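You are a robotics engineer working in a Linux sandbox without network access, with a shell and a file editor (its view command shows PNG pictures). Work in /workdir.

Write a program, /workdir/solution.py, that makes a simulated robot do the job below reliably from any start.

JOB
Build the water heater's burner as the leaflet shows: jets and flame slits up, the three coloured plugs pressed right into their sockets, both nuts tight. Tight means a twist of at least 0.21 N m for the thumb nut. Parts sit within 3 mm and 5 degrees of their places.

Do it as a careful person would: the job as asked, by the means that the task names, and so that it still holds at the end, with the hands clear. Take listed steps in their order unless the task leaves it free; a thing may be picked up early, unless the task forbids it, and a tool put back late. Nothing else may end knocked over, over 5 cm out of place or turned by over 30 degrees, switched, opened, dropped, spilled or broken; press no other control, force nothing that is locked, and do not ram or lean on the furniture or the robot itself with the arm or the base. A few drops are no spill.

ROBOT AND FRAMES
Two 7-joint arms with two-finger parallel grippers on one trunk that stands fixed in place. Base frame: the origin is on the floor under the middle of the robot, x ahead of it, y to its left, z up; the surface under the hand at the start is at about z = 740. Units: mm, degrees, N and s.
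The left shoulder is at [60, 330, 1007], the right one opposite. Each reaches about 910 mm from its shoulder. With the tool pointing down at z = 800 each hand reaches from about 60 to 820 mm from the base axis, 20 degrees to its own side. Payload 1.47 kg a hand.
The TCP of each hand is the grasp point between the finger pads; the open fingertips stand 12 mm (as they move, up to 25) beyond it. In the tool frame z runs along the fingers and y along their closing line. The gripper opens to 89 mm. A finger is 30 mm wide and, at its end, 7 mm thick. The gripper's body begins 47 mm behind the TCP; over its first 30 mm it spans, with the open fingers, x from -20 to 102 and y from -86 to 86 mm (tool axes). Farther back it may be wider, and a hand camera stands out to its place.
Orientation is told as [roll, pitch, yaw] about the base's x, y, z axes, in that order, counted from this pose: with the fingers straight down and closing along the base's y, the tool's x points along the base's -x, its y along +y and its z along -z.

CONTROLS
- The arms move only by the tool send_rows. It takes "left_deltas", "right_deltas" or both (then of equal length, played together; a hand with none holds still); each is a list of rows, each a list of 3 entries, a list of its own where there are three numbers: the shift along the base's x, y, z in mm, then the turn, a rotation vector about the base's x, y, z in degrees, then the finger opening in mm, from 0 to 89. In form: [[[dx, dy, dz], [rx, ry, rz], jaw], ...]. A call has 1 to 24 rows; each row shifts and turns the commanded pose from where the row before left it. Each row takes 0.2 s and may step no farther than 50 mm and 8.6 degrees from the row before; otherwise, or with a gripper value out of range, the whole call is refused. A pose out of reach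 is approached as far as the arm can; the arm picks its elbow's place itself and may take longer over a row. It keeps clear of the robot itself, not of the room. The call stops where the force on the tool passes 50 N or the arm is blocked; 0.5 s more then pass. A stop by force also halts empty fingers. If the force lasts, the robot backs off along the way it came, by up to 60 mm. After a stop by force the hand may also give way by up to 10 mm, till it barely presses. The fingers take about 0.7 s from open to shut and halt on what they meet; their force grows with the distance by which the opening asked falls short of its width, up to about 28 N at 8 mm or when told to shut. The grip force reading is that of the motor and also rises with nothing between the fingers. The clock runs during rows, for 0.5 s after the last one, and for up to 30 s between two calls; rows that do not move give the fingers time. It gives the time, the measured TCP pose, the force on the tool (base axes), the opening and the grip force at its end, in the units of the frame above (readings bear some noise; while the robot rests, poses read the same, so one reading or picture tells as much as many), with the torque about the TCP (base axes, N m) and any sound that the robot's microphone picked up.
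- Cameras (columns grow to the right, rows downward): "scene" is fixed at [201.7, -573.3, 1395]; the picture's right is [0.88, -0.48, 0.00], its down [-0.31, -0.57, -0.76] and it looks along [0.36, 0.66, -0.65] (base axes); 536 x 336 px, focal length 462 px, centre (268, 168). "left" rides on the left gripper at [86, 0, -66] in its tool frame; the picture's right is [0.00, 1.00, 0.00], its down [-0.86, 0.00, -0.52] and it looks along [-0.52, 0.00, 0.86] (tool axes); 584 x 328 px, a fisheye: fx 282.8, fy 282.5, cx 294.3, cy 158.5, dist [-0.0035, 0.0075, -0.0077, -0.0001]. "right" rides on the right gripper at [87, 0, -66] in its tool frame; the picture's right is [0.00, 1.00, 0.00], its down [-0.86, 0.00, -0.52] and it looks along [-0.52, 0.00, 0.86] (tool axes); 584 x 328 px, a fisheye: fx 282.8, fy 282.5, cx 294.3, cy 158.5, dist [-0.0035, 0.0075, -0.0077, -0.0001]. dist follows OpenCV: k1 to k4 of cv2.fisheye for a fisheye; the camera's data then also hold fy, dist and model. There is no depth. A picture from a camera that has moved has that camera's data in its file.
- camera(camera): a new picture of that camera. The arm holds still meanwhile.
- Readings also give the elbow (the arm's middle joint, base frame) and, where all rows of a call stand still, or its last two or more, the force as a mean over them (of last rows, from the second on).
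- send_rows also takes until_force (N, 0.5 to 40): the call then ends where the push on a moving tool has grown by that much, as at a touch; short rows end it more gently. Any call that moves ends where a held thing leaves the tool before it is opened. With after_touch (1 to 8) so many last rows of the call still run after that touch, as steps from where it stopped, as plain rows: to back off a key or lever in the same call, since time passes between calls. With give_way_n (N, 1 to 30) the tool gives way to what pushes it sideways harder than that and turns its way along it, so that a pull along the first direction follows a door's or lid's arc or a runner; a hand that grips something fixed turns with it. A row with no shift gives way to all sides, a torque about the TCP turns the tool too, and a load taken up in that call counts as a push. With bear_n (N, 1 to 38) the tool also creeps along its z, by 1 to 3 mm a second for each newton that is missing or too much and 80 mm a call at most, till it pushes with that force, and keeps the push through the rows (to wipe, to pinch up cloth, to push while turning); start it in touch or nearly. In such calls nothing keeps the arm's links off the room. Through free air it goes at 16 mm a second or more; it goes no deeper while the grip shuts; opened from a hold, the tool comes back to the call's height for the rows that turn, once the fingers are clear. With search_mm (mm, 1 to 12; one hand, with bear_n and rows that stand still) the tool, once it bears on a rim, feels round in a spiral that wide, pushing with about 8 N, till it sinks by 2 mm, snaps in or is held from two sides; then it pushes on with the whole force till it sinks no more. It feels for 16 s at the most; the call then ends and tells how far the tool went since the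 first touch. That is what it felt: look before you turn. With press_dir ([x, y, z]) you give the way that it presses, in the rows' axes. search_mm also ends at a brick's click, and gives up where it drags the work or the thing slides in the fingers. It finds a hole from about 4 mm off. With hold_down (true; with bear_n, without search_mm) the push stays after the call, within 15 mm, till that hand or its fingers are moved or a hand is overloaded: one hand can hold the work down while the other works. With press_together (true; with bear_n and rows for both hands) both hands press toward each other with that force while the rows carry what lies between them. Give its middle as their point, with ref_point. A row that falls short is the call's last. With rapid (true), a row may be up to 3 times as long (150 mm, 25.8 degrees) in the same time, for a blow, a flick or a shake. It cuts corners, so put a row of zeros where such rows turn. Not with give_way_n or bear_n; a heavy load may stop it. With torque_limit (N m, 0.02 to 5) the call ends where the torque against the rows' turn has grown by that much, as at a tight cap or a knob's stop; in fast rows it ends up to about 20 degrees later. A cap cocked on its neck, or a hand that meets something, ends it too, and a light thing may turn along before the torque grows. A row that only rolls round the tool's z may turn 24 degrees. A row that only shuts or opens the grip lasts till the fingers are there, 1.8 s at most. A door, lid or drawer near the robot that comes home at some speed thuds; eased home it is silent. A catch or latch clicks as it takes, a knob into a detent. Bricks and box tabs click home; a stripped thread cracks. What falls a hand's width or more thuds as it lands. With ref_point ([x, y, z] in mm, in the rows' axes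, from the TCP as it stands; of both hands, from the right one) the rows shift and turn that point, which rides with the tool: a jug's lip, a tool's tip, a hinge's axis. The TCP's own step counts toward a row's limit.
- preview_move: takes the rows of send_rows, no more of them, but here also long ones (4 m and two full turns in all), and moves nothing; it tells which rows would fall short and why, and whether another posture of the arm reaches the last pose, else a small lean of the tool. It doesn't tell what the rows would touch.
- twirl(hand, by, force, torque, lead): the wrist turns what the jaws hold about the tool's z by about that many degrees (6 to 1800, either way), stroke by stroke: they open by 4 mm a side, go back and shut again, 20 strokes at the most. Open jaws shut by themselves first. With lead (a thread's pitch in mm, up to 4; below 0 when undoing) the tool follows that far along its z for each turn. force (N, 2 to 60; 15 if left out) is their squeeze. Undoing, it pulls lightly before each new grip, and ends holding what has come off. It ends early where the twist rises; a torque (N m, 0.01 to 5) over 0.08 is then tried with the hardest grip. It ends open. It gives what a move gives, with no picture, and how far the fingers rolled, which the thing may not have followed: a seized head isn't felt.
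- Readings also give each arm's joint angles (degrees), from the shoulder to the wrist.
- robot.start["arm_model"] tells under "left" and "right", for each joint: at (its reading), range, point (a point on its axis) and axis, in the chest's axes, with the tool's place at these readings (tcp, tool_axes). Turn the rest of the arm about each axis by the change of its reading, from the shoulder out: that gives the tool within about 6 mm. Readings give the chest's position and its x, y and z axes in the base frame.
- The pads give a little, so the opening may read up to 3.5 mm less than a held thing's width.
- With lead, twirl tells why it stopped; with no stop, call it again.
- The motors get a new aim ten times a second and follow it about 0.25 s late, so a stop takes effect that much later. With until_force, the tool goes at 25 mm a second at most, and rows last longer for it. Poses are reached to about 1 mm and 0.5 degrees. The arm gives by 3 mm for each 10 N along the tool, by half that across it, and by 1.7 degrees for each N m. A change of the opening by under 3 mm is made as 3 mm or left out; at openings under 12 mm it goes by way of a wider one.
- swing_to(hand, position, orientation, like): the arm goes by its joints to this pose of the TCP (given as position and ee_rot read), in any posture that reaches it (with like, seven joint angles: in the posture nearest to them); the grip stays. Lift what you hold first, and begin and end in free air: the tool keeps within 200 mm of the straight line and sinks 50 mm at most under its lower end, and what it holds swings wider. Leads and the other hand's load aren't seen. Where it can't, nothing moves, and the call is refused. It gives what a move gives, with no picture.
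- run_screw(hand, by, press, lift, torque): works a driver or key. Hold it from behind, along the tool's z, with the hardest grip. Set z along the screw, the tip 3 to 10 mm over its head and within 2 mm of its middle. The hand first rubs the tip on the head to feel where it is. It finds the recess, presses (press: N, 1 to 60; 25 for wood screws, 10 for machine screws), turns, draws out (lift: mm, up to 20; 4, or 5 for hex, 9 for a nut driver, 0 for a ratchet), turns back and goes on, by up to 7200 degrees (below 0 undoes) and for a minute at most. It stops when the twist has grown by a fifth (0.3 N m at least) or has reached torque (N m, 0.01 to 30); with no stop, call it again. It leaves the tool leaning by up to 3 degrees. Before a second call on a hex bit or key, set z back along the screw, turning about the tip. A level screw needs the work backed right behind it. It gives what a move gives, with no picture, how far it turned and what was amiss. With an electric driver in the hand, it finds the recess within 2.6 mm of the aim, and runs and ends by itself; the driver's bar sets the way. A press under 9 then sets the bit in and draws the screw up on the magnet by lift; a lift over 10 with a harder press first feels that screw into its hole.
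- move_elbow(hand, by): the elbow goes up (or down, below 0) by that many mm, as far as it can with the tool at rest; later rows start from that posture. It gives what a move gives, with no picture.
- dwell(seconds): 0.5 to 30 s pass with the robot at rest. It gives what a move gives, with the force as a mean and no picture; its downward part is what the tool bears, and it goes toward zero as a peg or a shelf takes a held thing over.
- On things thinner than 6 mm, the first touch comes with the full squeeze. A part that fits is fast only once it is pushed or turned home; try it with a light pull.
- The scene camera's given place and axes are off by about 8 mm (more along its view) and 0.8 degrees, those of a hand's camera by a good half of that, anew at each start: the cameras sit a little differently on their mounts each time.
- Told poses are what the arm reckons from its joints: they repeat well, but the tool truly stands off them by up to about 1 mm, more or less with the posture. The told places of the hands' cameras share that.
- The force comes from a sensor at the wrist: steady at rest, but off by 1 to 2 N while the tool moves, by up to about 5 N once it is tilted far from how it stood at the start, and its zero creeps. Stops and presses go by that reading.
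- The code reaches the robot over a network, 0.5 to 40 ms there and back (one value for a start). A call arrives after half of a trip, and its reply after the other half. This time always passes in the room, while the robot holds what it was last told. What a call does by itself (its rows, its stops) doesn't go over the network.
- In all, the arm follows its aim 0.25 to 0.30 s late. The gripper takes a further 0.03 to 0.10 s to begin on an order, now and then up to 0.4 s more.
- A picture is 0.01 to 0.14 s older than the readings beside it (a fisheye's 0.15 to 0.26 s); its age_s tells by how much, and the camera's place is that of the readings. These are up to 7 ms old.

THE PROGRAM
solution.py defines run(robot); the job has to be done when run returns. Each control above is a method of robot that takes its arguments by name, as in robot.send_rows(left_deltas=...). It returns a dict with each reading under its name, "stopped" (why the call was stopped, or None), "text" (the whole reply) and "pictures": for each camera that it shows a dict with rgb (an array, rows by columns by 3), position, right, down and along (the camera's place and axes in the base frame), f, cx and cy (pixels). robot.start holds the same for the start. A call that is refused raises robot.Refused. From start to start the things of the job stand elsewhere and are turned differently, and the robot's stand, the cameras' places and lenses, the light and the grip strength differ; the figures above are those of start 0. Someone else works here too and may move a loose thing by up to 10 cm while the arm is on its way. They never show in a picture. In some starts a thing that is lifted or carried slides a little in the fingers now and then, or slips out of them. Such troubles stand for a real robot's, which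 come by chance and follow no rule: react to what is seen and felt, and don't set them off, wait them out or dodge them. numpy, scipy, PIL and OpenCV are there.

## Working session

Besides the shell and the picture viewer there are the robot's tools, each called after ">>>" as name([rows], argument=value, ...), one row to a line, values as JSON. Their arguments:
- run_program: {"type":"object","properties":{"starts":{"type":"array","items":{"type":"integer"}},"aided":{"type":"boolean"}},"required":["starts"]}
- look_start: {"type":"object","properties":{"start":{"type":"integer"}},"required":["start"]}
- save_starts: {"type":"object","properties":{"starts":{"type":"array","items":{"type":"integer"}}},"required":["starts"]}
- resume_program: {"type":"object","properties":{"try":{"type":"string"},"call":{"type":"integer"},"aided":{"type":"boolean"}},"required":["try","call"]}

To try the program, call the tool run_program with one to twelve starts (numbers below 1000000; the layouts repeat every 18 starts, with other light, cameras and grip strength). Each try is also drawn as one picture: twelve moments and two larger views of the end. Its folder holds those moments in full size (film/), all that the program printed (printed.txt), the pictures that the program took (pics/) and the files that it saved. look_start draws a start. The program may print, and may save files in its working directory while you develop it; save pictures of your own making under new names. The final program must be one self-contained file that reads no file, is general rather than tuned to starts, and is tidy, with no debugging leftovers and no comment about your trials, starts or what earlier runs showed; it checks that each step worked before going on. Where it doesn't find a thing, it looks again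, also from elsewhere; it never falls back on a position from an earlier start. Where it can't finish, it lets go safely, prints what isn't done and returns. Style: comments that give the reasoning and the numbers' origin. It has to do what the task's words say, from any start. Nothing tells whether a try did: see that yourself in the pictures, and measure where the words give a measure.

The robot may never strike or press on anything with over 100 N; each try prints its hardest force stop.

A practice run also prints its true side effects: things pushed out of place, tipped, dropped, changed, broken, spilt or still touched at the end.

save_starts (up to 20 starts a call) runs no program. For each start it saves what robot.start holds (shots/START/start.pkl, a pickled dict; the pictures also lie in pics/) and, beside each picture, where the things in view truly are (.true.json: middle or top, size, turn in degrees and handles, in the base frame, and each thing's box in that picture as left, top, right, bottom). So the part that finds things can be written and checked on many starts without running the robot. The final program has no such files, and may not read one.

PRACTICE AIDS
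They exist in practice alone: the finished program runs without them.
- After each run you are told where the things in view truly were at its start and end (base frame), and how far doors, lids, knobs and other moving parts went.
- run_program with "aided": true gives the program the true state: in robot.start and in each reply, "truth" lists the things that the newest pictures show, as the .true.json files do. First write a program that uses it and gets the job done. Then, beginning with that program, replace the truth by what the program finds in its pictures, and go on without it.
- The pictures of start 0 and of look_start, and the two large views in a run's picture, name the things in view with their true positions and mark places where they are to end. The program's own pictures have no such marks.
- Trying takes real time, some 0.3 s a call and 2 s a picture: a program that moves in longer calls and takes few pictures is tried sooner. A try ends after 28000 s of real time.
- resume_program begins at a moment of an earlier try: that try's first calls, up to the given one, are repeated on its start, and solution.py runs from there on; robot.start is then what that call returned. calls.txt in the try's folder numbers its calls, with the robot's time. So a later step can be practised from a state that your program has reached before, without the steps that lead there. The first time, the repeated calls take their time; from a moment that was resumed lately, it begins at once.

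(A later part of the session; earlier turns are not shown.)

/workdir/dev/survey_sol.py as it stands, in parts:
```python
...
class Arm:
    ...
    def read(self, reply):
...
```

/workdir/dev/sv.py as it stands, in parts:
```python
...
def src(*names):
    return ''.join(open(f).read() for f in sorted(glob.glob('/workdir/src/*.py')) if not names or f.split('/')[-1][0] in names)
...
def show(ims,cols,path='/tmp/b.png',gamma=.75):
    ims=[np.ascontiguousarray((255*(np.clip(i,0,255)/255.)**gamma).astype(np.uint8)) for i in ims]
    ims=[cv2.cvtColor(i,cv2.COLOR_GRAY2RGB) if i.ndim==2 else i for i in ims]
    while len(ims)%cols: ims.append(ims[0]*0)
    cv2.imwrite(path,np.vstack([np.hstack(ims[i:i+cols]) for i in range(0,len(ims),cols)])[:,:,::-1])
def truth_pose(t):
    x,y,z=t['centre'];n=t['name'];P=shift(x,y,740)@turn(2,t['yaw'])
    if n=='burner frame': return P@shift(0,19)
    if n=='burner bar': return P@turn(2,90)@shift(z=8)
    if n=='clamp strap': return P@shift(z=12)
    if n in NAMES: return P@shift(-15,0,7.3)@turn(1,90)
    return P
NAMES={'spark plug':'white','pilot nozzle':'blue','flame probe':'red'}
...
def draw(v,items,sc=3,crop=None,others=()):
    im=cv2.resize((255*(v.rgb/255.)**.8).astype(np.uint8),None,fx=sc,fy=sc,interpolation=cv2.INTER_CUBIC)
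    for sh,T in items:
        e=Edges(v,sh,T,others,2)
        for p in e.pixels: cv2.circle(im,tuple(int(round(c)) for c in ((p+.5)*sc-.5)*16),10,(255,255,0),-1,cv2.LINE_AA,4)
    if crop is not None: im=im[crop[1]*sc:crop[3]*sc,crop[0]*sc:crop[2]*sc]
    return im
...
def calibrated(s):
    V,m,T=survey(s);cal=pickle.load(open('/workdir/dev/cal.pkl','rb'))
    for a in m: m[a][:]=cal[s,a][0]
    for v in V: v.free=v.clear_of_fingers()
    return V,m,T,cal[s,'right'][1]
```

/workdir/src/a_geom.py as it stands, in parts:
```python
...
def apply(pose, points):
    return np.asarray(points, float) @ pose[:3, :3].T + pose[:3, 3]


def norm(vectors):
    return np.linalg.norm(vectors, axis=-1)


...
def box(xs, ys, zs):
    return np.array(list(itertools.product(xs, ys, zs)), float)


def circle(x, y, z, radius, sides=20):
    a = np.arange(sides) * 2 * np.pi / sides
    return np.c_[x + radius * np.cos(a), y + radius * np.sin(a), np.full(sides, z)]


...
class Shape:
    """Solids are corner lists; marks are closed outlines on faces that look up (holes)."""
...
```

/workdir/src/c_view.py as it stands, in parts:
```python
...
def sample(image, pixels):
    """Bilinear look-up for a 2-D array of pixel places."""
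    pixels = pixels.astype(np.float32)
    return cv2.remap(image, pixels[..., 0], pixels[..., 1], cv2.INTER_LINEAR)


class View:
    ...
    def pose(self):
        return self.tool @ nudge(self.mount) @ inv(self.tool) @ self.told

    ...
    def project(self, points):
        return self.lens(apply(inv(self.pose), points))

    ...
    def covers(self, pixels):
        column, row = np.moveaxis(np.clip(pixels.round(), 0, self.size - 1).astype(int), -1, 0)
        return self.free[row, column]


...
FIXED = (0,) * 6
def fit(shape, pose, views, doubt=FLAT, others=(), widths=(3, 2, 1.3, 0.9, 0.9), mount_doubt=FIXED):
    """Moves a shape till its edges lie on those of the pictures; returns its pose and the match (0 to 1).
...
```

```bash
cd /workdir && cat src/c_view.py src/f_arm.py
```

```text
# ---------------------------------------------------------------------------------------------
# Pictures, and fitting shapes to their edges.
# ---------------------------------------------------------------------------------------------


def sample(image, pixels):
    """Bilinear look-up for a 2-D array of pixel places."""
    pixels = pixels.astype(np.float32)
    return cv2.remap(image, pixels[..., 0], pixels[..., 1], cv2.INTER_LINEAR)


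class View:
    """A picture of a hand camera. `mount`, shared by its pictures, corrects that camera's told
    place: a shift and a turn about the TCP, in the tool's axes."""

    def __init__(self, picture, mount, tool, opening):
        self.mount, self.tool, self.opening = mount, tool, opening
        self.told = np.eye(4)
        self.told[:3] = np.array([picture[k] for k in ("right", "down", "along", "position")]).T
        self.focal = np.array([picture["f"], picture["fy"]])
        self.centre = np.array([picture["cx"], picture["cy"]])
        self.dist = np.asarray(picture["dist"], float)
        self.rgb = picture["rgb"]
        self.size = np.array(self.rgb.shape[1::-1])
        # The square root evens out the contrast between the dark frame and the light parts.
        self.tone = cv2.GaussianBlur(np.sqrt(self.rgb.astype(np.float32) / 255), (0, 0), 0.6)
        self.free = self.clear_of_fingers()

    @property
    def pose(self):
        return self.tool @ nudge(self.mount) @ inv(self.tool) @ self.told

    def lens(self, local):
        """Pixels of points given in the camera's axes (OpenCV's fisheye model)."""
        radius = np.hypot(local[..., 0], local[..., 1]) + 1e-9
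        angle = np.arctan2(radius, local[..., 2])
        bent = angle * np.polyval(np.r_[self.dist[::-1], 1], np.minimum(angle, 1.3) ** 2)
        return local[..., :2] * (bent / radius)[..., None] * self.focal + self.centre

    def project(self, points):
        return self.lens(apply(inv(self.pose), points))

    def outline(self, solid, pose):
        """The pixel outline of a convex solid; its sides bend in the fisheye, so they are subdivided."""
        between = np.linspace(solid[:, None], solid[None], 5).reshape(-1, 3)
        return cv2.convexHull(self.project(apply(pose, between)).round().astype(np.int32))

    def clear_of_fingers(self):
        """Mask of the pixels that show the room: inside the lens's image circle and beside the fingers."""
        pixels = np.stack(np.meshgrid(*map(np.arange, self.size)), -1)
        mask = (norm((pixels - self.centre) / self.focal) < 1.0).astype(np.uint8)
        for solid in finger_solids(self.opening, 1.5 if self.mount.any() else 8.0):
            cv2.fillConvexPoly(mask, self.outline(solid, self.tool), 0)
        return cv2.erode(mask, np.ones((5, 5), np.uint8), borderValue=0) > 0

    def covers(self, pixels):
        column, row = np.moveaxis(np.clip(pixels.round(), 0, self.size - 1).astype(int), -1, 0)
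        return self.free[row, column]


class Edges:
    """The edges of a shape that one view should show, and where it really shows them."""

    STEP = 0.025  # a change of tone per pixel that is about three times the cameras' grain

    def __init__(self, view, shape, pose, others, width):
        eye = view.pose[:3, 3]
        index = shape.shown(apply(inv(pose), eye))
        index = index[view.covers(view.project(apply(pose, shape.points[index])))]
        for other, place in others:
            index = index[~other.hides(apply(inv(place) @ pose, shape.points[index]), apply(inv(place), eye))]
        self.index, points = index, shape.points[index]
        seen = inv(view.pose) @ pose
        local = apply(seen, points)
        self.pixels = view.lens(local)
        rates = np.stack([view.lens(local + 0.1 * axis) - self.pixels for axis in np.eye(3)], -1) / 0.1
        along = np.einsum("nij,nj->ni", rates, shape.tangents[index] @ seen[:3, :3].T)
        # An edge seen from afar or end-on has fewer pixels of its own than it has samples.
        self.weight = np.minimum(norm(along) * shape.lengths[index] / 3, 1.0)
        along /= norm(along)[:, None] + 1e-9
        across = along[:, ::-1] * [1, -1]
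        # How each sample moves across its edge as the shape or the camera shifts and turns.
        slope = np.einsum("ni,nij->nj", across, rates)
        own, in_tool = slope @ seen[:3, :3], slope @ (inv(view.pose) @ view.tool)[:3, :3]
        self.by_pose = np.c_[own, np.radians(np.cross(points, own))]
        self.by_mount = -np.c_[in_tool, np.radians(np.cross(apply(inv(view.tool) @ pose, points), in_tool))]
        self.offset = self.trust = np.zeros(0)
        if len(index):
            self.measure(view, along, across, width)

    def measure(self, view, along, across, width):
        """Offset and trust of the picture's best edge within about `width` pixels of each sample."""
        reach = np.ceil(2.5 * width) + 1
        steps = np.arange(-reach, reach + 0.1, 0.5)
        line = self.pixels[:, None] + steps[:, None] * across[:, None]
        tone = sum(sample(view.tone, line + k * along[:, None]) for k in (-1.2, 0, 1.2)) / 3
        change = norm(tone[:, 2:] - tone[:, :-2])
        left, mid, right, steps = change[:, :-2], change[:, 1:-1], change[:, 2:], steps[2:-2]
        trust = mid ** 2 / (mid ** 2 + self.STEP ** 2) * ((mid >= left) & (mid > right))
        best = np.argmax(trust * np.exp(-0.5 * (steps / width) ** 2), 1)
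        at = np.arange(len(best)), best
        fine = 0.25 * (right[at] - left[at]) / (2 * mid[at] - left[at] - right[at] + 1e-9)
        self.offset, self.trust = steps[best] + np.clip(fine, -0.25, 0.25), trust[at]


FLAT = (8, 8, 0, 0, 0, 4)  # the doubt in a first guess of a thing that stands on the table
FIXED = (0,) * 6


def fit(shape, pose, views, doubt=FLAT, others=(), widths=(3, 2, 1.3, 0.9, 0.9), mount_doubt=FIXED):
    """Moves a shape till its edges lie on those of the pictures; returns its pose and the match (0 to 1).

    `doubt` is that of the first guess, along and about the shape's own axes. With `mount_doubt`
    the views are of one camera, whose correction is fitted too, in place."""
    doubt = np.r_[doubt, mount_doubt]
    total = np.zeros(12)
    for width in widths:
        edges = [Edges(view, shape, pose, others, width) for view in views]
        slopes = np.concatenate([np.c_[e.by_pose, e.by_mount] for e in edges]) * doubt
        offset, trust, weight = np.concatenate([[e.offset, e.trust, e.weight] for e in edges], 1)
        step = np.zeros(12)
        for _ in range(6):
            pull = weight * trust / (width ** 2 + 4 * (offset - slopes @ step) ** 2)
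            step = np.linalg.solve(slopes.T @ (slopes * pull[:, None]) + np.eye(12), slopes.T @ (pull * offset) - total)
        total += step
        pose = pose @ nudge(step[:6] * doubt[:6])
        views[0].mount += step[6:] * doubt[6:]
    hits = weight * trust * np.exp(-((offset - slopes @ step) ** 2))
    return pose, hits.sum() / (weight.sum() + 5)


def place_camera(views):
    """Finds a camera's true place on its hand. Only the open fingers are dark in all its pictures."""
    view = views[0]
    light = np.sort([v.tone.mean(2) for v in views], 0)[-3:].mean(0)
    light = cv2.resize(light, None, fx=3, fy=3, interpolation=cv2.INTER_CUBIC)
    back, finger = np.percentile(light[600:, 400:1400], (60, 8))  # the fingers fill a fifth of this patch
    dark = (light < (back + finger) / 2).astype(np.uint8)
    depth = cv2.distanceTransform(dark, cv2.DIST_L2, 5) - cv2.distanceTransform(1 - dark, cv2.DIST_L2, 5)
    outline = apply(view.tool, FINGER_OUTLINE)

    def off_outline(place):
        view.mount[:3] = place
        pixels = np.clip(view.project(outline) * 3 + 1, 0, np.array(depth.shape[::-1]) - 1)
        return map_coordinates(depth, pixels.T[::-1], order=1) / 3

    place = view.mount[:3].copy()
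    for scale in (10, 3, 1):
        place = least_squares(off_outline, place, loss="cauchy", f_scale=scale,
                              jac=lambda at: approx_fprime(at, off_outline, 0.3)).x
    view.mount[:3] = place
    for view in views:
        view.free = view.clear_of_fingers()


# ---------------------------------------------------------------------------------------------
# The arms.
# ---------------------------------------------------------------------------------------------

# The links at zero joint angles, as robot.start["arm_model"] gives them.
UPPER, FORE, WRIST = np.array([[52.5, 0, 293], [-77.5, 0, 342.5], [-76, 0, 247]])
OPEN = 89.0


def shoulder(side):
    return np.array([60.0, 330.0 * side, 1007.0])


def posture(tool, side):
    """The easiest posture that reaches a pose, as (strain, last joint's angle), or None.

    The last joint's angle is tried in steps; the other six follow from it in closed form."""
    q7 = np.arange(-160, 161, 2.0)
    r6 = (tool @ turn(2, -q7 - 180))[:, :3, :3]
    reach = np.einsum("nji,nj->ni", r6, tool[:3, 3] - r6 @ WRIST - shoulder(side))
    length = norm(reach)
    bend = (length ** 2 - UPPER @ UPPER - FORE @ FORE) / (2 * norm(UPPER) * norm(FORE))
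    q4 = np.degrees(np.arccos(np.clip(bend, -1, 1))) + heading(UPPER[::-2]) - heading(FORE[::-2])
    span = turn(1, -q4)[:, :3, :3] @ UPPER + FORE
    sine = -reach[:, 1] / span[:, 0]
    q5 = np.degrees(np.arcsin(np.clip(sine, -1, 1)))
    q6 = np.degrees(np.arctan2(span[:, 0] * np.cos(np.radians(q5)), span[:, 2])
                    - np.arctan2(reach[:, 0], reach[:, 2]))
    q6 = (q6 + 140) % 360 - 140
    r3 = r6 @ (turn(1, -q6) @ turn(2, -q5) @ turn(1, -q4))[:, :3, :3]
    swivel = np.degrees(np.arcsin(r3[:, 2, 1]))
    # The arm is straight at 649 mm; the wrist is singular at q6 = 0; the last joint ends at 175.
    good = (length < 642) & (length > 250) & (abs(sine) < 1) & (q6 > 14) & (q6 < 165) & (abs(swivel) < 30)
    if not good.any():
        return None
    comfort = (swivel / 15) ** 2 + (q5 / 80) ** 2
    strain = (comfort + np.maximum(length - 600, 0) / 20 + np.maximum(abs(q7) - 140, 0) / 10
              + np.maximum(30 - q6, 0) / 10)
    best = np.argmin(np.where(good, comfort + length / 20, np.inf))
    return (strain[best], q7[best]) if abs(q7[best]) < 158 else None


def lean_and_yaw(tool):
    """An orientation as a yaw about the vertical, followed by the least lean (a rotation vector)."""
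    axis = np.cross([0, 0, -1.0], tool[:3, 2])
    lean = axis / (norm(axis) + 1e-12) * heading([-tool[2, 2], norm(axis)])
    return lean, heading((nudge(np.r_[0, 0, 0, -lean]) @ tool @ DOWN)[:3, 0])


def line(start, goal, side, step=40.0):
    """Poses along a straight line, in steps that fit into rows.

    The last joint cannot pass the yaw at which the camera points to the shoulder, so a wide
    turn goes the way round that avoids it."""
    (lean0, yaw0), (lean1, yaw1) = lean_and_yaw(start), lean_and_yaw(goal)
    sweep = (yaw1 - yaw0 + 180) % 360 - 180
    if abs(sweep) > 12:
        bearing0, bearing1 = (heading(apply(t, [0, 0, -WRIST[2]]) - shoulder(side)) for t in (start, goal))
        sweep = bearing1 + (yaw1 - bearing1) % 360 - bearing0 - (yaw0 - bearing0) % 360
    way = goal[:3, 3] - start[:3, 3]
    count = max(1, int(np.ceil(max(norm(way) / step, (norm(lean1 - lean0) + abs(sweep)) / 8))))
    return [nudge(np.r_[start[:3, 3] + t * way, lean0 + t * (lean1 - lean0)]) @ turn(2, yaw0 + t * sweep) @ DOWN
            for t in np.arange(1, count + 1) / count]


class Arm:
    def __init__(self, robot, name):
        self.robot, self.name, self.side = robot, name, 1 if name == "left" else -1
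        self.mount = np.zeros(6)
        self.jaw = OPEN
        self.read(robot.start)

    def read(self, reply):
        self.tool = shift(*reply[self.name + "_position"])
        self.tool[:3, :3] = Rotation.from_euler("xyz", reply[self.name + "_ee_rot"], degrees=True).as_matrix()
        self.tool = self.tool @ DOWN
        self.force = np.array(reply[self.name + "_ft_force"], float)
        self.torque = np.array(reply[self.name + "_ft_torque"], float)
        self.width = reply[self.name + "_grip_width"]
        self.stopped, self.text = reply["stopped"], reply["text"]

    def follow(self, poses, **options):
        """Sends rows through the poses. They count from the measured pose, so no error adds up."""
        rows = [[(b[:3, 3] - a[:3, 3]).tolist(), rotvec(b @ inv(a)).tolist(), float(self.jaw)]
                for a, b in zip([self.tool] + poses, poses)]
        for first in range(0, len(rows), 24):
            self.read(self.robot.send_rows(**{self.name + "_deltas": rows[first:first + 24]}, **options))
            if self.stopped:
                break
        return not self.stopped

    def go(self, goal, step=40.0, **options):
        return self.follow(line(self.tool, goal, self.side, step), **options)

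    def rest(self, rows=2, **options):
        return self.follow([self.tool] * rows, **options)

    def look(self):
        self.rest(1)  # a picture is up to 0.26 s old, so the hand has to be still for that long
        picture = self.robot.camera(camera=self.name)["pictures"][self.name]
        return View(picture, self.mount, self.tool, self.width)
```

```bash
cd /workdir && cat dev/sv.py dev/survey_sol.py; cat start0/pics/000_scene.true.json 2>/dev/null | head -c 1500; ls start0/pics shots | head -40
```

```text
import numpy as np
import pickle,glob,json,sys,time
def src(*names):
    return ''.join(open(f).read() for f in sorted(glob.glob('/workdir/src/*.py')) if not names or f.split('/')[-1][0] in names)
def survey(s):
    f=[g for g in sorted(glob.glob(f'/workdir/runs/0*_start{s}/log.pkl')) if g.split('/')[-2][:3] in('008','011','012')][0]
    L=pickle.load(open(f,'rb'));m={'left':np.zeros(6),'right':np.zeros(6)};V=[];T={}
    for l in L:
        v=View(l['pic'],m[l['arm']],l['tool'],l['w']);v.arm=l['arm'];V.append(v)
        tr=l['truth'];tr=tr['things'] if isinstance(tr,dict) else tr
        for t in tr: T[(t['name'],tuple(t['centre']))]=t
    for c in ('scene','left','right'):
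        for t in json.load(open(f'/workdir/shots/{s}/pics/000_{c}.true.json'))['things']: T[(t['name'],tuple(t['centre']))]=t
    return V,m,list(T.values())
def show(ims,cols,path='/tmp/b.png',gamma=.75):
    ims=[np.ascontiguousarray((255*(np.clip(i,0,255)/255.)**gamma).astype(np.uint8)) for i in ims]
    ims=[cv2.cvtColor(i,cv2.COLOR_GRAY2RGB) if i.ndim==2 else i for i in ims]
    while len(ims)%cols: ims.append(ims[0]*0)
    cv2.imwrite(path,np.vstack([np.hstack(ims[i:i+cols]) for i in range(0,len(ims),cols)])[:,:,::-1])
def truth_pose(t):
    x,y,z=t['centre'];n=t['name'];P=shift(x,y,740)@turn(2,t['yaw'])
    if n=='burner frame': return P@shift(0,19)
    if n=='burner bar': return P@turn(2,90)@shift(z=8)
    if n=='clamp strap': return P@shift(z=12)
    if n in NAMES: return P@shift(-15,0,7.3)@turn(1,90)
    return P
NAMES={'spark plug':'white','pilot nozzle':'blue','flame probe':'red'}
def shape_of(t):
    n=t['name']
    return PLUGS[NAMES[n]] if n in NAMES else {'burner frame':FRAME,'burner bar':BAR,'clamp strap':STRAP,'thumb nut':NUT,'jet manifold':MANIFOLD}.get(n)
def draw(v,items,sc=3,crop=None,others=()):
    im=cv2.resize((255*(v.rgb/255.)**.8).astype(np.uint8),None,fx=sc,fy=sc,interpolation=cv2.INTER_CUBIC)
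    for sh,T in items:
        e=Edges(v,sh,T,others,2)
        for p in e.pixels: cv2.circle(im,tuple(int(round(c)) for c in ((p+.5)*sc-.5)*16),10,(255,255,0),-1,cv2.LINE_AA,4)
    if crop is not None: im=im[crop[1]*sc:crop[3]*sc,crop[0]*sc:crop[2]*sc]
    return im
np.set_printoptions(precision=2,suppress=True,linewidth=200)
def fit_dims(build,P,cases,widths=(3,2,1.5,1,1,.8),fixed=()):
    """cases: list of (view,pose,others)"""
    from scipy.spatial import cKDTree
    names=[k for k in P if k not in fixed]
    for w in widths:
        sh=build(P);D=[]
        for k in names:
            Q=dict(P);Q[k]+=0.02;s2=build(Q);d,i=cKDTree(s2.points).query(sh.points)
            D.append(np.where((d<0.1)[:,None],s2.points[i]-sh.points,0)/0.02)
        D=np.stack(D,-1);J=[];r=[];t=[]
        for v,pose,oth in cases:
            e=Edges(v,sh,pose,oth,w)
            J.append(np.einsum('ni,nik->nk',e.by_pose[:,:3],D[e.index]));r.append(e.offset);t.append(e.trust*e.weight)
        J,r,t=map(np.concatenate,(J,r,t));x=np.zeros(len(names))
        for it in range(8):
            W=t/(1+((r-J@x)/(0.5*w))**2);x=np.linalg.solve(J.T@(J*W[:,None])+np.eye(len(x)),J.T@(W*r))
        for k,d in zip(names,x): P[k]+=d
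    print({k:round(float(v),2) for k,v in P.items()},'med',np.median(abs(r[t>.3])).round(2))
    return P
def calibrated(s):
    V,m,T=survey(s);cal=pickle.load(open('/workdir/dev/cal.pkl','rb'))
    for a in m: m[a][:]=cal[s,a][0]
    for v in V: v.free=v.clear_of_fingers()
    return V,m,T,cal[s,'right'][1]
import itertools

import cv2
import numpy as np
from scipy.optimize import least_squares
from scipy.spatial import ConvexHull
from scipy.spatial.transform import Rotation

# ---------------------------------------------------------------------------------------------
# Poses. A pose is a 4 x 4 matrix; lengths are in mm, angles in degrees.
# ---------------------------------------------------------------------------------------------

TABLE = 740.0  # height of the work top, from the task
DOWN = np.diag([-1.0, 1.0, -1.0, 1.0])  # the tool at zero roll, pitch and yaw


def turn(axis, angle):
    """The pose (or stack of poses) of a turn about x, y or z (0, 1, 2)."""
    angle = np.radians(angle)
    i, j = (axis + 1) % 3, (axis + 2) % 3
    pose = np.tile(np.eye(4), np.shape(angle) + (1, 1))
    pose[..., i, i] = pose[..., j, j] = np.cos(angle)
    pose[..., j, i], pose[..., i, j] = np.sin(angle), -np.sin(angle)
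    return pose


def shift(x=0.0, y=0.0, z=0.0):
    pose = np.eye(4)
    pose[:3, 3] = x, y, z
    return pose


def nudge(six):
    """The pose of a shift and a rotation vector."""
    pose = shift(*six[:3])
    pose[:3, :3] = Rotation.from_rotvec(six[3:], degrees=True).as_matrix()
    return pose


def rotvec(pose):
    return Rotation.from_matrix(pose[:3, :3]).as_rotvec(degrees=True)


def inv(pose):
    return np.linalg.inv(pose)


def apply(pose, points):
    return np.asarray(points, float) @ pose[:3, :3].T + pose[:3, 3]


def norm(vectors):
    return np.linalg.norm(vectors, axis=-1)


def heading(vector):
    return np.degrees(np.arctan2(vector[1], vector[0]))


def gap(a, b):
    """Distance and angle between two poses."""
    return norm(a[:3, 3] - b[:3, 3]), norm(rotvec(inv(a) @ b))


# ---------------------------------------------------------------------------------------------
# Shapes: unions of convex solids, with sample points along their edges.
# ---------------------------------------------------------------------------------------------


def box(xs, ys, zs):
    return np.array(list(itertools.product(xs, ys, zs)), float)


def circle(x, y, z, radius, sides=20):
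    a = np.arange(sides) * 2 * np.pi / sides
    return np.c_[x + radius * np.cos(a), y + radius * np.sin(a), np.full(sides, z)]


def rod(x, y, z0, z1, r0, r1=None):
    """An upright cylinder or cone."""
    return np.r_[circle(x, y, z0, r0), circle(x, y, z1, r1 or r0)]


class Shape:
    """Solids are corner lists; marks are closed outlines on faces that look up (holes)."""

    def __init__(self, solids, marks=(), step=3.0):
        self.solids = solids
        planes, edges = [], []
        for index, corners in enumerate(solids):
            hull = ConvexHull(corners)
            planes.append(np.unique(hull.equations.round(5) + 0.0, axis=0))
            for face, others in enumerate(hull.neighbors):
                for k, other in enumerate(others):
                    n1, n2 = hull.equations[[face, other], :3]
                    if face < other and n1 @ n2 < 0.999:
                        a, b = corners[np.delete(hull.simplices[face], k)]
                        edges.append((a, b, n1, n2, n1 @ n2 < 0.8, index))
        up = np.array([0.0, 0.0, 1.0])
        for outline in marks:
            edges += [(a, b, up, up, True, -1) for a, b in zip(outline, np.roll(outline, 1, 0))]
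        self.planes = np.concatenate(planes)
        self.first = np.cumsum([0] + [len(p) for p in planes[:-1]])
        rows = []
        for a, b, n1, n2, sharp, index in edges:
            count = max(1, round(norm(b - a) / step))
            rows += [np.r_[a + (b - a) * (i + 0.5) / count, (b - a) / norm(b - a), n1, n2, sharp, index]
                     for i in range(count)]
        rows = np.array(rows)
        # Where two solids join there is no edge to be seen.
        depth = np.maximum.reduceat(rows[:, :3] @ self.planes[:, :3].T + self.planes[:, 3], self.first, 1)
        rows = rows[((depth < 0.05).sum(1) < 2) | (rows[:, 13] < 0)]
        self.points, self.tangents, self.n1, self.n2 = (rows[:, i:i + 3] for i in (0, 3, 6, 9))
        self.sharp, self.solid = rows[:, 12] > 0, rows[:, 13].astype(int)
        self.corners = np.concatenate(solids)

    def hides(self, points, eye):
        """Which of the points the shape hides from the eye (all in the shape's own axes)."""
        height = points @ self.planes[:, :3].T + self.planes[:, 3]
        rate = (eye - points) @ self.planes[:, :3].T + 1e-9
        at = -height / rate
        enter = np.maximum.reduceat(np.where(rate < 0, at, 0), self.first, 1)
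        leave = np.minimum.reduceat(np.where(rate > 0, at, 1), self.first, 1)
        return (np.maximum(enter, 0) < np.minimum(leave, 1)).any(1)

    def shown(self, eye):
        """Indices of the edge samples that the eye sees: outlines and sharp creases."""
        one = np.sum((eye - self.points) * self.n1, 1) > 0
        two = np.sum((eye - self.points) * self.n2, 1) > 0
        seen = np.flatnonzero((one != two) | (one & two & self.sharp))
        lifted = self.points[seen] + 0.2 * (self.n1[seen] + self.n2[seen])
        return seen[~self.hides(lifted, eye)]


# ---------------------------------------------------------------------------------------------
# Pictures, and fitting shapes to their edges.
# ---------------------------------------------------------------------------------------------


def sample(image, pixels):
    """Bilinear look-up for a 2-D array of pixel places."""
    pixels = pixels.astype(np.float32)
    return cv2.remap(image, pixels[..., 0], pixels[..., 1], cv2.INTER_LINEAR)


class View:
    """A picture of a hand camera. `mount` is that camera's correction, shared by its pictures."""

    def __init__(self, picture, mount, tool, opening):
        self.mount, self.tool, self.opening = mount, tool, opening
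        self.told = np.eye(4)
        self.told[:3] = np.array([picture[k] for k in ("right", "down", "along", "position")]).T
        self.focal = np.array([picture["f"], picture["fy"]])
        self.centre = np.array([picture["cx"], picture["cy"]])
        self.dist = np.asarray(picture["dist"], float)
        self.rgb = picture["rgb"]
        self.size = np.array(self.rgb.shape[1::-1])
        # The square root evens out the contrast between the dark frame and the light parts.
        self.tone = cv2.GaussianBlur(np.sqrt(self.rgb.astype(np.float32) / 255), (0, 0), 0.6)
        self.things = []

    @property
    def pose(self):
        return self.told @ nudge(self.mount)

    def lens(self, local):
        """Pixels of points given in the camera's axes (OpenCV's fisheye model)."""
        radius = np.hypot(local[..., 0], local[..., 1]) + 1e-9
        angle = np.arctan2(radius, local[..., 2])
        bent = angle * np.polyval(np.r_[self.dist[::-1], 1], np.minimum(angle, 1.3) ** 2)
        return local[..., :2] * (bent / radius)[..., None] * self.focal + self.centre

    def project(self, points):
        return self.lens(apply(inv(self.pose), points))

    def covers(self, pixels, margin=3):
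        """Which pixels lie in the picture and inside the lens's image circle."""
        inside = ((pixels >= margin) & (pixels < self.size - 1 - margin)).all(-1)
        return inside & (norm((pixels - self.centre) / self.focal) < 1.0)


class Edges:
    """The edges of a shape that one view should show, and where it really shows them."""

    def __init__(self, view, shape, pose, blockers, reach):
        self.view = view
        eye = view.pose[:3, 3]
        index = shape.shown(apply(inv(pose), eye))
        index = index[view.covers(view.project(apply(pose, shape.points[index])))]
        for other, place in blockers:
            back = inv(place)
            index = index[~other.hides(apply(back @ pose, shape.points[index]), apply(back, eye))]
        self.points, self.solid = shape.points[index], shape.solid[index]
        self.pixels = view.project(apply(pose, self.points))
        along = view.project(apply(pose, self.points + shape.tangents[index])) - self.pixels
        # Edges that are seen end-on count for little.
        self.weight = np.minimum(norm(along), 1.0)
        along /= norm(along)[:, None] + 1e-9
        self.normals = along[:, ::-1] * [1, -1]
        self.offsets = np.arange(-reach, reach + 0.1, 0.5)
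        self.strength = np.zeros((0, len(self.offsets)))
        if len(index):
            steps = np.arange(-reach - 0.5, reach + 0.6, 0.5)[:, None]
            line = self.pixels[:, None] + steps * self.normals[:, None]
            tone = sum(sample(view.tone, line + k * along[:, None]) for k in (-1.2, 0, 1.2)) / 3
            self.strength = norm(tone[:, 2:] - tone[:, :-2])

    def moved(self, pose):
        """How far each sample moves across its edge if the shape stands at this pose."""
        return np.sum((self.view.project(apply(pose, self.points)) - self.pixels) * self.normals, 1)

    def nearest(self, width):
        """Offset and trust of the best edge in the picture near each sample."""
        s = self.strength
        left, mid, right = s[:, :-2], s[:, 1:-1], s[:, 2:]
        trust = mid ** 2 / (mid ** 2 + EDGE ** 2) * ((mid >= left) & (mid > right))
        best = np.argmax(trust * np.exp(-0.5 * (self.offsets[1:-1] / width) ** 2), 1)
        at = np.arange(len(s)), best
        fine = 0.25 * (right[at] - left[at]) / (2 * mid[at] - left[at] - right[at] + 1e-9)
        return self.offsets[1:-1][best] + np.clip(fine, -0.25, 0.25), trust[at] * self.weight


EDGE = 0.025  # a step in tone per pixel that is about three times the cameras' grain


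# ---------------------------------------------------------------------------------------------
# The arms.
# ---------------------------------------------------------------------------------------------

# The links at zero joint angles, as robot.start["arm_model"] gives them.
UPPER, FORE, WRIST = np.array([[52.5, 0, 293], [-77.5, 0, 342.5], [-76, 0, 247]])
OPEN = 89.0


def shoulder(side):
    return np.array([60.0, 330.0 * side, 1007.0])


def posture(tool, side):
    """The easiest posture that reaches a pose, as (strain, last joint's angle), or None.

    The last joint's angle is tried in steps; the other six follow from it in closed form."""
    q7 = np.arange(-160, 161, 2.0)
    r6 = (tool @ turn(2, -q7 - 180))[:, :3, :3]
    reach = np.einsum("nji,nj->ni", r6, tool[:3, 3] - r6 @ WRIST - shoulder(side))
    length = norm(reach)
    bend = (length ** 2 - UPPER @ UPPER - FORE @ FORE) / (2 * norm(UPPER) * norm(FORE))
    q4 = np.degrees(np.arccos(np.clip(bend, -1, 1))) + heading(UPPER[::-2]) - heading(FORE[::-2])
    span = turn(1, -q4)[:, :3, :3] @ UPPER + FORE
    sine = -reach[:, 1] / span[:, 0]
    q5 = np.degrees(np.arcsin(np.clip(sine, -1, 1)))
    q6 = np.degrees(np.arctan2(span[:, 0] * np.cos(np.radians(q5)), span[:, 2])
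                    - np.arctan2(reach[:, 0], reach[:, 2]))
    q6 = (q6 + 140) % 360 - 140
    r3 = r6 @ (turn(1, -q6) @ turn(2, -q5) @ turn(1, -q4))[:, :3, :3]
    swivel = np.degrees(np.arcsin(r3[:, 2, 1]))
    # The arm is straight at 649 mm; the wrist is singular at q6 = 0; the last joint ends at 175.
    good = (length < 642) & (length > 250) & (abs(sine) < 1) & (q6 > 14) & (q6 < 165) & (abs(swivel) < 30)
    if not good.any():
        return None
    comfort = (swivel / 15) ** 2 + (q5 / 80) ** 2
    strain = (comfort + np.maximum(length - 600, 0) / 20 + np.maximum(abs(q7) - 140, 0) / 10
              + np.maximum(30 - q6, 0) / 10)
    best = np.argmin(np.where(good, comfort + length / 20, np.inf))
    return (strain[best], q7[best]) if abs(q7[best]) < 158 else None


def lean_and_yaw(tool):
    """An orientation as a yaw about the vertical, followed by the least lean (a rotation vector)."""
    axis = np.cross([0, 0, -1.0], tool[:3, 2])
    lean = axis / (norm(axis) + 1e-12) * heading([-tool[2, 2], norm(axis)])
    return lean, heading((nudge(np.r_[0, 0, 0, -lean]) @ tool @ DOWN)[:3, 0])


def line(start, goal, side, step=40.0):
    """Poses along a straight line, in steps that fit into rows.

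    The last joint cannot pass the yaw at which the camera points to the shoulder, so a wide
    turn goes the way round that avoids it."""
    (lean0, yaw0), (lean1, yaw1) = lean_and_yaw(start), lean_and_yaw(goal)
    sweep = (yaw1 - yaw0 + 180) % 360 - 180
    if abs(sweep) > 12:
        bearing0, bearing1 = (heading(apply(t, [0, 0, -WRIST[2]]) - shoulder(side)) for t in (start, goal))
        sweep = bearing1 + (yaw1 - bearing1) % 360 - bearing0 - (yaw0 - bearing0) % 360
    way = goal[:3, 3] - start[:3, 3]
    count = max(1, int(np.ceil(max(norm(way) / step, (norm(lean1 - lean0) + abs(sweep)) / 8))))
    return [nudge(np.r_[start[:3, 3] + t * way, lean0 + t * (lean1 - lean0)]) @ turn(2, yaw0 + t * sweep) @ DOWN
            for t in np.arange(1, count + 1) / count]


class Arm:
    def __init__(self, robot, name):
        self.robot, self.name, self.side = robot, name, 1 if name == "left" else -1
        self.mount = np.zeros(6)
        self.jaw = OPEN
        self.read(robot.start)

    def read(self, reply):
        self.tool = shift(*reply[self.name + "_position"])
        self.tool[:3, :3] = Rotation.from_euler("xyz", reply[self.name + "_ee_rot"], degrees=True).as_matrix()
        self.tool = self.tool @ DOWN
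        self.force = np.array(reply[self.name + "_ft_force"], float)
        self.torque = np.array(reply[self.name + "_ft_torque"], float)
        self.width = reply[self.name + "_grip_width"]
        self.stopped, self.text = reply["stopped"], reply["text"]

    def follow(self, poses, **options):
        """Sends rows through the poses. They count from the measured pose, so no error adds up."""
        rows = [[(b[:3, 3] - a[:3, 3]).tolist(), rotvec(b @ inv(a)).tolist(), float(self.jaw)]
                for a, b in zip([self.tool] + poses, poses)]
        for first in range(0, len(rows), 24):
            self.read(self.robot.send_rows(**{self.name + "_deltas": rows[first:first + 24]}, **options))
            if self.stopped:
                break
        return not self.stopped

    def go(self, goal, step=40.0, **options):
        return self.follow(line(self.tool, goal, self.side, step), **options)

    def rest(self, rows=2, **options):
        return self.follow([self.tool] * rows, **options)

    def look(self):
        self.rest(1)  # a picture is up to 0.26 s old, so the hand has to be still for that long
        picture = self.robot.camera(camera=self.name)["pictures"][self.name]
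        return View(picture, self.mount, self.tool, self.width)

import pickle
def over(x,y,z,yaw,pitch=31):
    return shift(x,y,z)@turn(2,yaw)@turn(1,pitch)@DOWN@shift(-86,0,66)
def run(robot):
    arms=[Arm(robot,n) for n in ('left','right')];LOG=[]
    def park(a): a.go(shift(280,520*a.side,1100)@turn(2,180+40*a.side)@DOWN)
    def pic(a):
        a.rest(1);r=robot.camera(camera=a.name)
        LOG.append(dict(arm=a.name,tool=a.tool,w=a.width,pic=r['pictures'][a.name],truth=r.get('truth')))
    for a in arms:
        a.go(shift(z=max(0,1060-a.tool[2,3]))@a.tool);park(a);print(a.stopped,a.tool[:3,3])
    for a in arms:
        for x,y in ((400,390),(400,220),(400,50),(580,50),(580,220),(580,390),(760,390),(760,220),(760,50)):
            g=over(x,y*a.side,1150,180)
            ok=a.go(g);print(a.name,x,y,posture(g,a.side),a.stopped,np.round(gap(g,a.tool),2),'out of reach' in a.text)
            pic(a)
        park(a)
    # close views of the frame
    fr=[t for l in LOG for t in (l['truth']['things'] if isinstance(l['truth'],dict) else l['truth']) if t['name']=='burner frame'][0]
    x,y,_=fr['centre']
    for a in arms:
        b=heading(np.array([x,y,0])-shoulder(a.side))
        a.go(over(x,y,1060,b+180))
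        for yaw,pitch,d in ((180,31,0),(90,15,50),(50,0,100),(270,15,50),(310,0,100)):
            g=shift(x,y,980)@turn(2,b+yaw)@shift(-d)@turn(1,pitch)@DOWN@shift(-86,0,66)
            if posture(g,a.side) is None: print('no',yaw);continue
            a.go(g);e=[np.round(gap(g,a.tool),2)]
            if yaw in (90,310):
                for k in range(3): a.go(g);e.append(np.round(gap(g,a.tool),2))
            print(a.name,yaw,a.stopped,e);pic(a)
        a.go(shift(z=100)@a.tool);park(a)
    pickle.dump(LOG,open('log.pkl','wb'))
shots:
0
1
10
11
12
13
14
15
16
17
2
3
4
5
6
7
8
9

start0/pics:
000_left.json
000_left.png
000_right.json
000_right.png
000_scene.json
000_scene.png
```

```bash
cd /workdir && export OPENBLAS_NUM_THREADS=1 && python3 -c "
exec(open('dev/sv.py').read());exec(src('a','b','c'))
V,m,T,F=calibrated(10)
for t in sorted(T,key=lambda t:t['name']): print(t['name'],t['centre'],t['size'],t['yaw'])
show([V[i].rgb for i in (6,7,8,17,16,15,5,4,3,12,13,14)],3)
"
```

```text
burner bar [540.0, 191.0, 775.0] [12.0, 110.0, 55.0] -119.0
burner bar [523.0, 161.0, 775.0] [12.0, 110.0, 55.0] -119.0
burner bar [507.0, 131.0, 775.0] [12.0, 110.0, 55.0] -119.0
burner bar [573.0, -214.0, 775.0] [12.0, 110.0, 55.0] -91.0
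burner bar [573.0, -248.0, 775.0] [12.0, 110.0, 55.0] -91.0
burner bar [572.0, -282.0, 775.0] [12.0, 110.0, 55.0] -91.0
burner frame [605.0, -50.0, 794.0] [250.0, 152.0, 107.0] -90.0
burner leaflet [944.0, -33.0, 873.0] [420.0, 193.0, 265.0] -89.0
clamp strap [800.0, -26.0, 756.0] [250.0, 22.0, 9.0] -91.0
cruet handle [593.0, 475.0, 826.0] [32.0, 32.0, 162.0] 90.0
cruet leaflet [752.0, 475.0, 873.0] [420.0, 193.0, 265.0] -90.0
cruet stand [448.0, 475.0, 756.0] [190.0, 160.0, 32.0] -90.0
filter housing [553.0, -400.0, 793.0] [57.0, 57.0, 106.0] 90.0
filter housing [643.0, -400.0, 793.0] [57.0, 57.0, 106.0] 90.0
filter housing [733.0, -400.0, 793.0] [57.0, 57.0, 106.0] 90.0
flame probe [610.0, -345.0, 747.0] [15.0, 15.0, 60.0] 89.0
jet manifold [744.0, -48.0, 753.0] [190.0, 18.0, 26.0] -85.0
pepper pot [388.0, 315.0, 769.0] [32.0, 32.0, 58.0] 90.0
pilot nozzle [485.0, -67.0, 747.0] [15.0, 15.0, 60.0] 21.0
probe block [698.0, -250.0, 751.0] [116.0, 40.0, 23.0] -90.0
resin cartridge [553.0, -479.0, 787.0] [36.0, 36.0, 95.0] 90.0
slotted block [523.0, 161.0, 751.0] [96.0, 80.0, 22.0] -119.0
slotted block [573.0, -248.0, 751.0] [96.0, 80.0, 22.0] -91.0
spark plug [662.0, -324.0, 747.0] [15.0, 15.0, 60.0] -90.0
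strap rest [800.0, -26.0, 746.0] [176.0, 40.0, 12.0] -91.0
thumb nut [755.0, 199.0, 747.0] [28.0, 28.0, 14.0] 145.0
thumb nut [706.0, 126.0, 747.0] [28.0, 28.0, 14.0] -127.0
vinegar bottle [498.0, 310.0, 793.0] [48.0, 48.0, 106.0] -90.0
```

View /tmp/b.png

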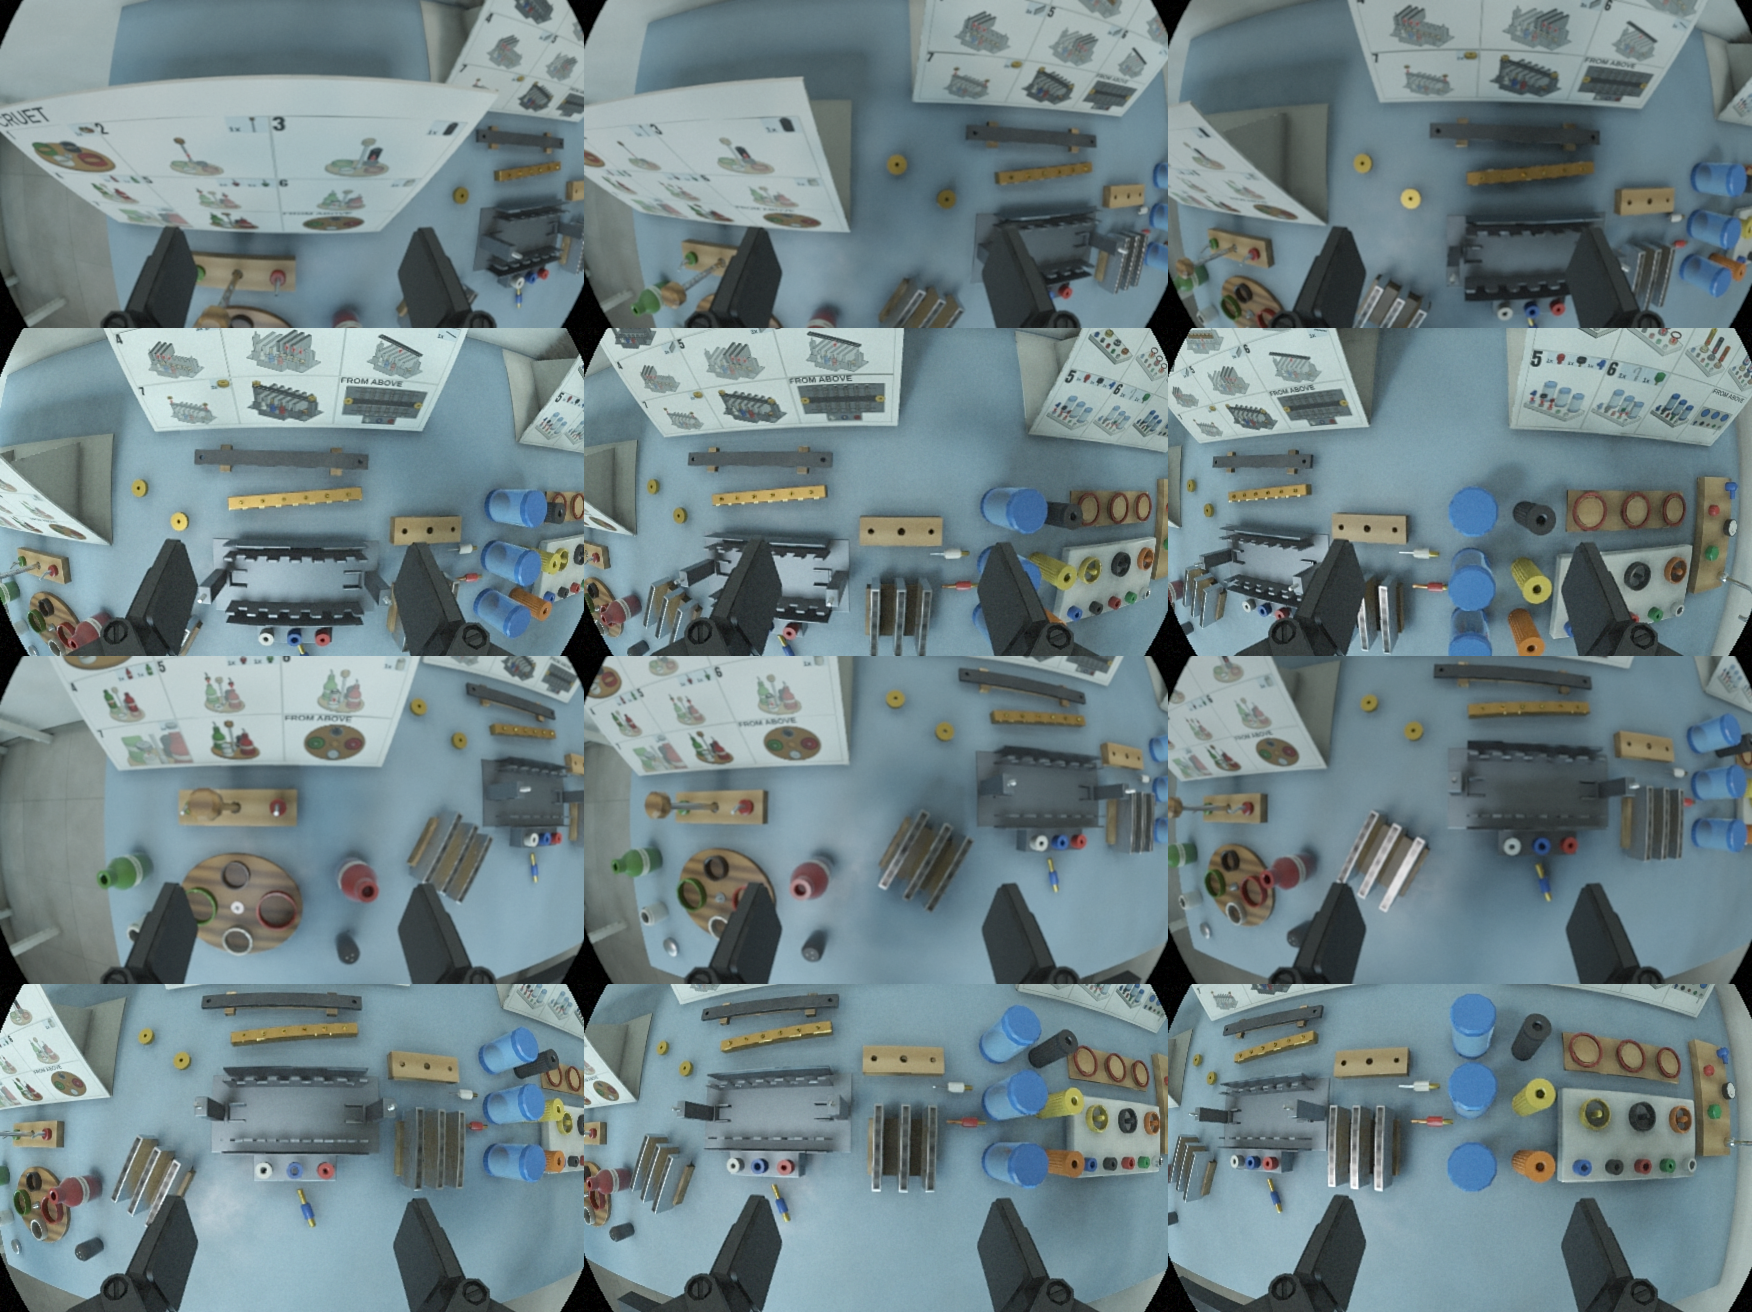

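```bash
cd /workdir && export OPENBLAS_NUM_THREADS=1 && cat > dev/col.py <<'E'
exec(open('dev/sv.py').read());exec(src('a','b','c'))
from collections import defaultdict
D=defaultdict(list)
rng=np.random.default_rng(0)
for s in range(18):
    V,m,T,F=calibrated(s);V=V[:18]
    for k,a in enumerate(('left','right')):
        vs=V[9*k:9*k+9]
        g=np.stack(np.meshgrid(np.arange(300,800,10),np.arange(-350,350,10),[740]),-1).reshape(-1,3)
        c=np.concatenate([sample(v.rgb,v.project(g)[None])[0][v.covers(v.project(g))] for v in vs]).astype(float)
        tab=np.median(c,0)
        for _ in range(5):
            w=norm(np.log((c+2)/tab))<.25;tab=np.median(c[w],0)
        if k: print(s,tab,end=' ')
        for v in vs: v.tab=tab
    def add(name,pts):
        for v in V:
            if norm(v.pose[:2,3]-pts.mean(0)[:2])>200: continue
            p=v.project(pts);ok=v.covers(p)
            if ok.all():
                n=np.log((sample(cv2.blur(v.rgb,(2,2)),p[None])[0]+2.)/v.tab)
                D[name].append(np.median(np.c_[n[:,0]-n[:,1],n[:,2]-n[:,1],n.mean(1)],0))
    for t in T:
        n=t['name'];P=truth_pose(t)
        if n in NAMES:
            add(NAMES[n],apply(P,[[0,0,z] for z in (7,11,15)])+[0,0,5]);add('pin',apply(P,[[0,0,z] for z in (-6,-8,-10)])+[0,0,2]);add('tip'+NAMES[n],apply(P,[[0,0,z] for z in (30,33,36)])+[0,0,1])
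        if n=='thumb nut': add('nut',apply(P,circle(0,0,14,8,6)))
        if n=='jet manifold': add('man',apply(P,box((-60,-30,0,30,60),(0,),(20,))))
        if n=='clamp strap': add('strap',apply(P,box((-60,-30,0,30,60),(0,),(9,))))
        if n=='probe block': add('wood',apply(P,box((-20,20),(-10,10),(23,))))
        if n=='filter housing': add('housing',apply(P,circle(0,0,106,15,6)))
        if n=='burner bar': add('bar',apply(P,box((-30,0,30),(0,),(55,))))
        if n=='burner leaflet': add('leaflet',apply(P,box((-100,-30,0,30,100),(-90,),(8,))))
    for k,(x,_) in SOCKETS.items(): add('s'+k,apply(F,circle(x,SOCKET_Y,SOCKET_TOP,8,6)))
    add('floor',apply(F,box((-30,0,30),(0,),(3,))))
    for _ in range(40): add('table',np.array([[rng.uniform(280,400),rng.uniform(-200,200),740]]))
print()
for k,v in D.items():
    v=np.array(v);print(k.ljust(9),len(v),*[np.percentile(v[:,i],(5,50,95)) for i in range(3)])
E
python3 dev/col.py
```

```text
0 [113. 135. 144.] 1 [105. 117. 118.] 2 [ 89. 108. 114.] 3 [113. 141. 150.] 4 [ 87. 116. 135.] 5 [ 93. 114. 116.] 6 [ 92. 114. 124.] 7 [ 89. 129. 152.] 8 [120. 148. 153.] 9 [113. 138. 144.] 10 [111. 145. 157.] 11 [113. 139. 151.] 12 [106. 135. 150.] 13 [ 95. 129. 139.] 14 [121. 152. 159.] 15 [ 88. 112. 125.] 16 [ 98. 128. 142.] 17 [114. 144. 154.] 
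man       74 [0.36 0.44 0.5 ] [-0.83 -0.78 -0.66] [-0.73 -0.23  0.3 ]
bar       409 [0.08 0.16 0.26] [-0.14 -0.11 -0.06] [-1.08 -0.67  0.35]
strap     72 [0.07 0.11 0.16] [-0.08 -0.05 -0.01] [-1.17 -0.77 -0.53]
nut       154 [0.32 0.38 0.43] [-1.02 -0.95 -0.51] [-0.64 -0.17  0.51]
blue      66 [-0.45 -0.32 -0.2 ] [0.37 0.5  0.56] [-0.74 -0.49 -0.23]
pin       203 [-0.02  0.24  0.34] [-0.91 -0.56  0.01] [-0.69 -0.32  0.21]
tipblue   64 [0.23 0.28 0.37] [-0.87 -0.69 -0.49] [-0.7  -0.35  0.17]
white     69 [0.09 0.14 0.17] [-0.12 -0.1  -0.07] [0.03 0.23 0.43]
tipwhite  65 [0.04 0.24 0.33] [-0.82 -0.52 -0.03] [-0.75 -0.3   0.12]
red       67 [0.79 1.07 1.2 ] [-0.18 -0.13 -0.06] [-0.82 -0.54 -0.25]
tipred    69 [0.15 0.37 0.44] [-0.41 -0.29 -0.1 ] [-0.73 -0.39  0.03]
leaflet   48 [0.01 0.1  0.15] [-0.11 -0.07 -0.02] [0.04 0.21 0.34]
housing   150 [-0.51 -0.46 -0.17] [0.24 0.38 0.46] [-0.57 -0.35 -0.04]
wood      63 [0.3  0.33 0.37] [-0.45 -0.41 -0.32] [-0.25 -0.11  0.05]
swhite    74 [0.09 0.17 0.21] [-0.13 -0.1  -0.05] [0.13 0.39 0.59]
sblue     81 [-0.27 -0.16  0.06] [0.19 0.38 0.52] [-0.71 -0.28  0.04]
sred      82 [0.59 0.93 1.08] [-0.16 -0.11 -0.06] [-0.75 -0.31  0.05]
floor     90 [0.01 0.08 0.13] [-0.08 -0.02  0.03] [-0.83 -0.04  0.27]
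table     1891 [-0.12  0.02  0.1 ] [-0.04  0.    0.09] [-0.66  0.14  0.4 ]
```

```bash
cd /workdir && export OPENBLAS_NUM_THREADS=1 && cat > dev/leaf.py <<'E'
exec(open('dev/sv.py').read());exec(src('a','b','c'))
def build(P):
    return Shape([np.r_[box((-P['w'],P['w']),(P['f'],P['f']+2),(P['z0'],)),box((-P['w'],P['w']),(P['t'],P['t']+2),(P['h'],))]],step=8)
P=dict(w=210,f=-96,z0=1,t=60,h=265)
V,m,T,F=calibrated(10)
L=[t for t in T if 'leaflet' in t['name']]
for t0 in (40,60,80,94):
    P['t']=t0;print(t0,[fit(build(P),truth_pose(t),V[:18],FIXED,widths=(3,))[1].round(2) for t in L])
P['t']=90
show([draw(V[i],[(build(P),truth_pose(t)) for t in L],1) for i in (6,7,8,16,15,5)],2)
E
python3 dev/leaf.py
```

```text
40 [np.float64(0.41), np.float64(0.41)]
60 [np.float64(0.41), np.float64(0.38)]
80 [np.float64(0.33), np.float64(0.34)]
94 [np.float64(0.31), np.float64(0.33)]
```

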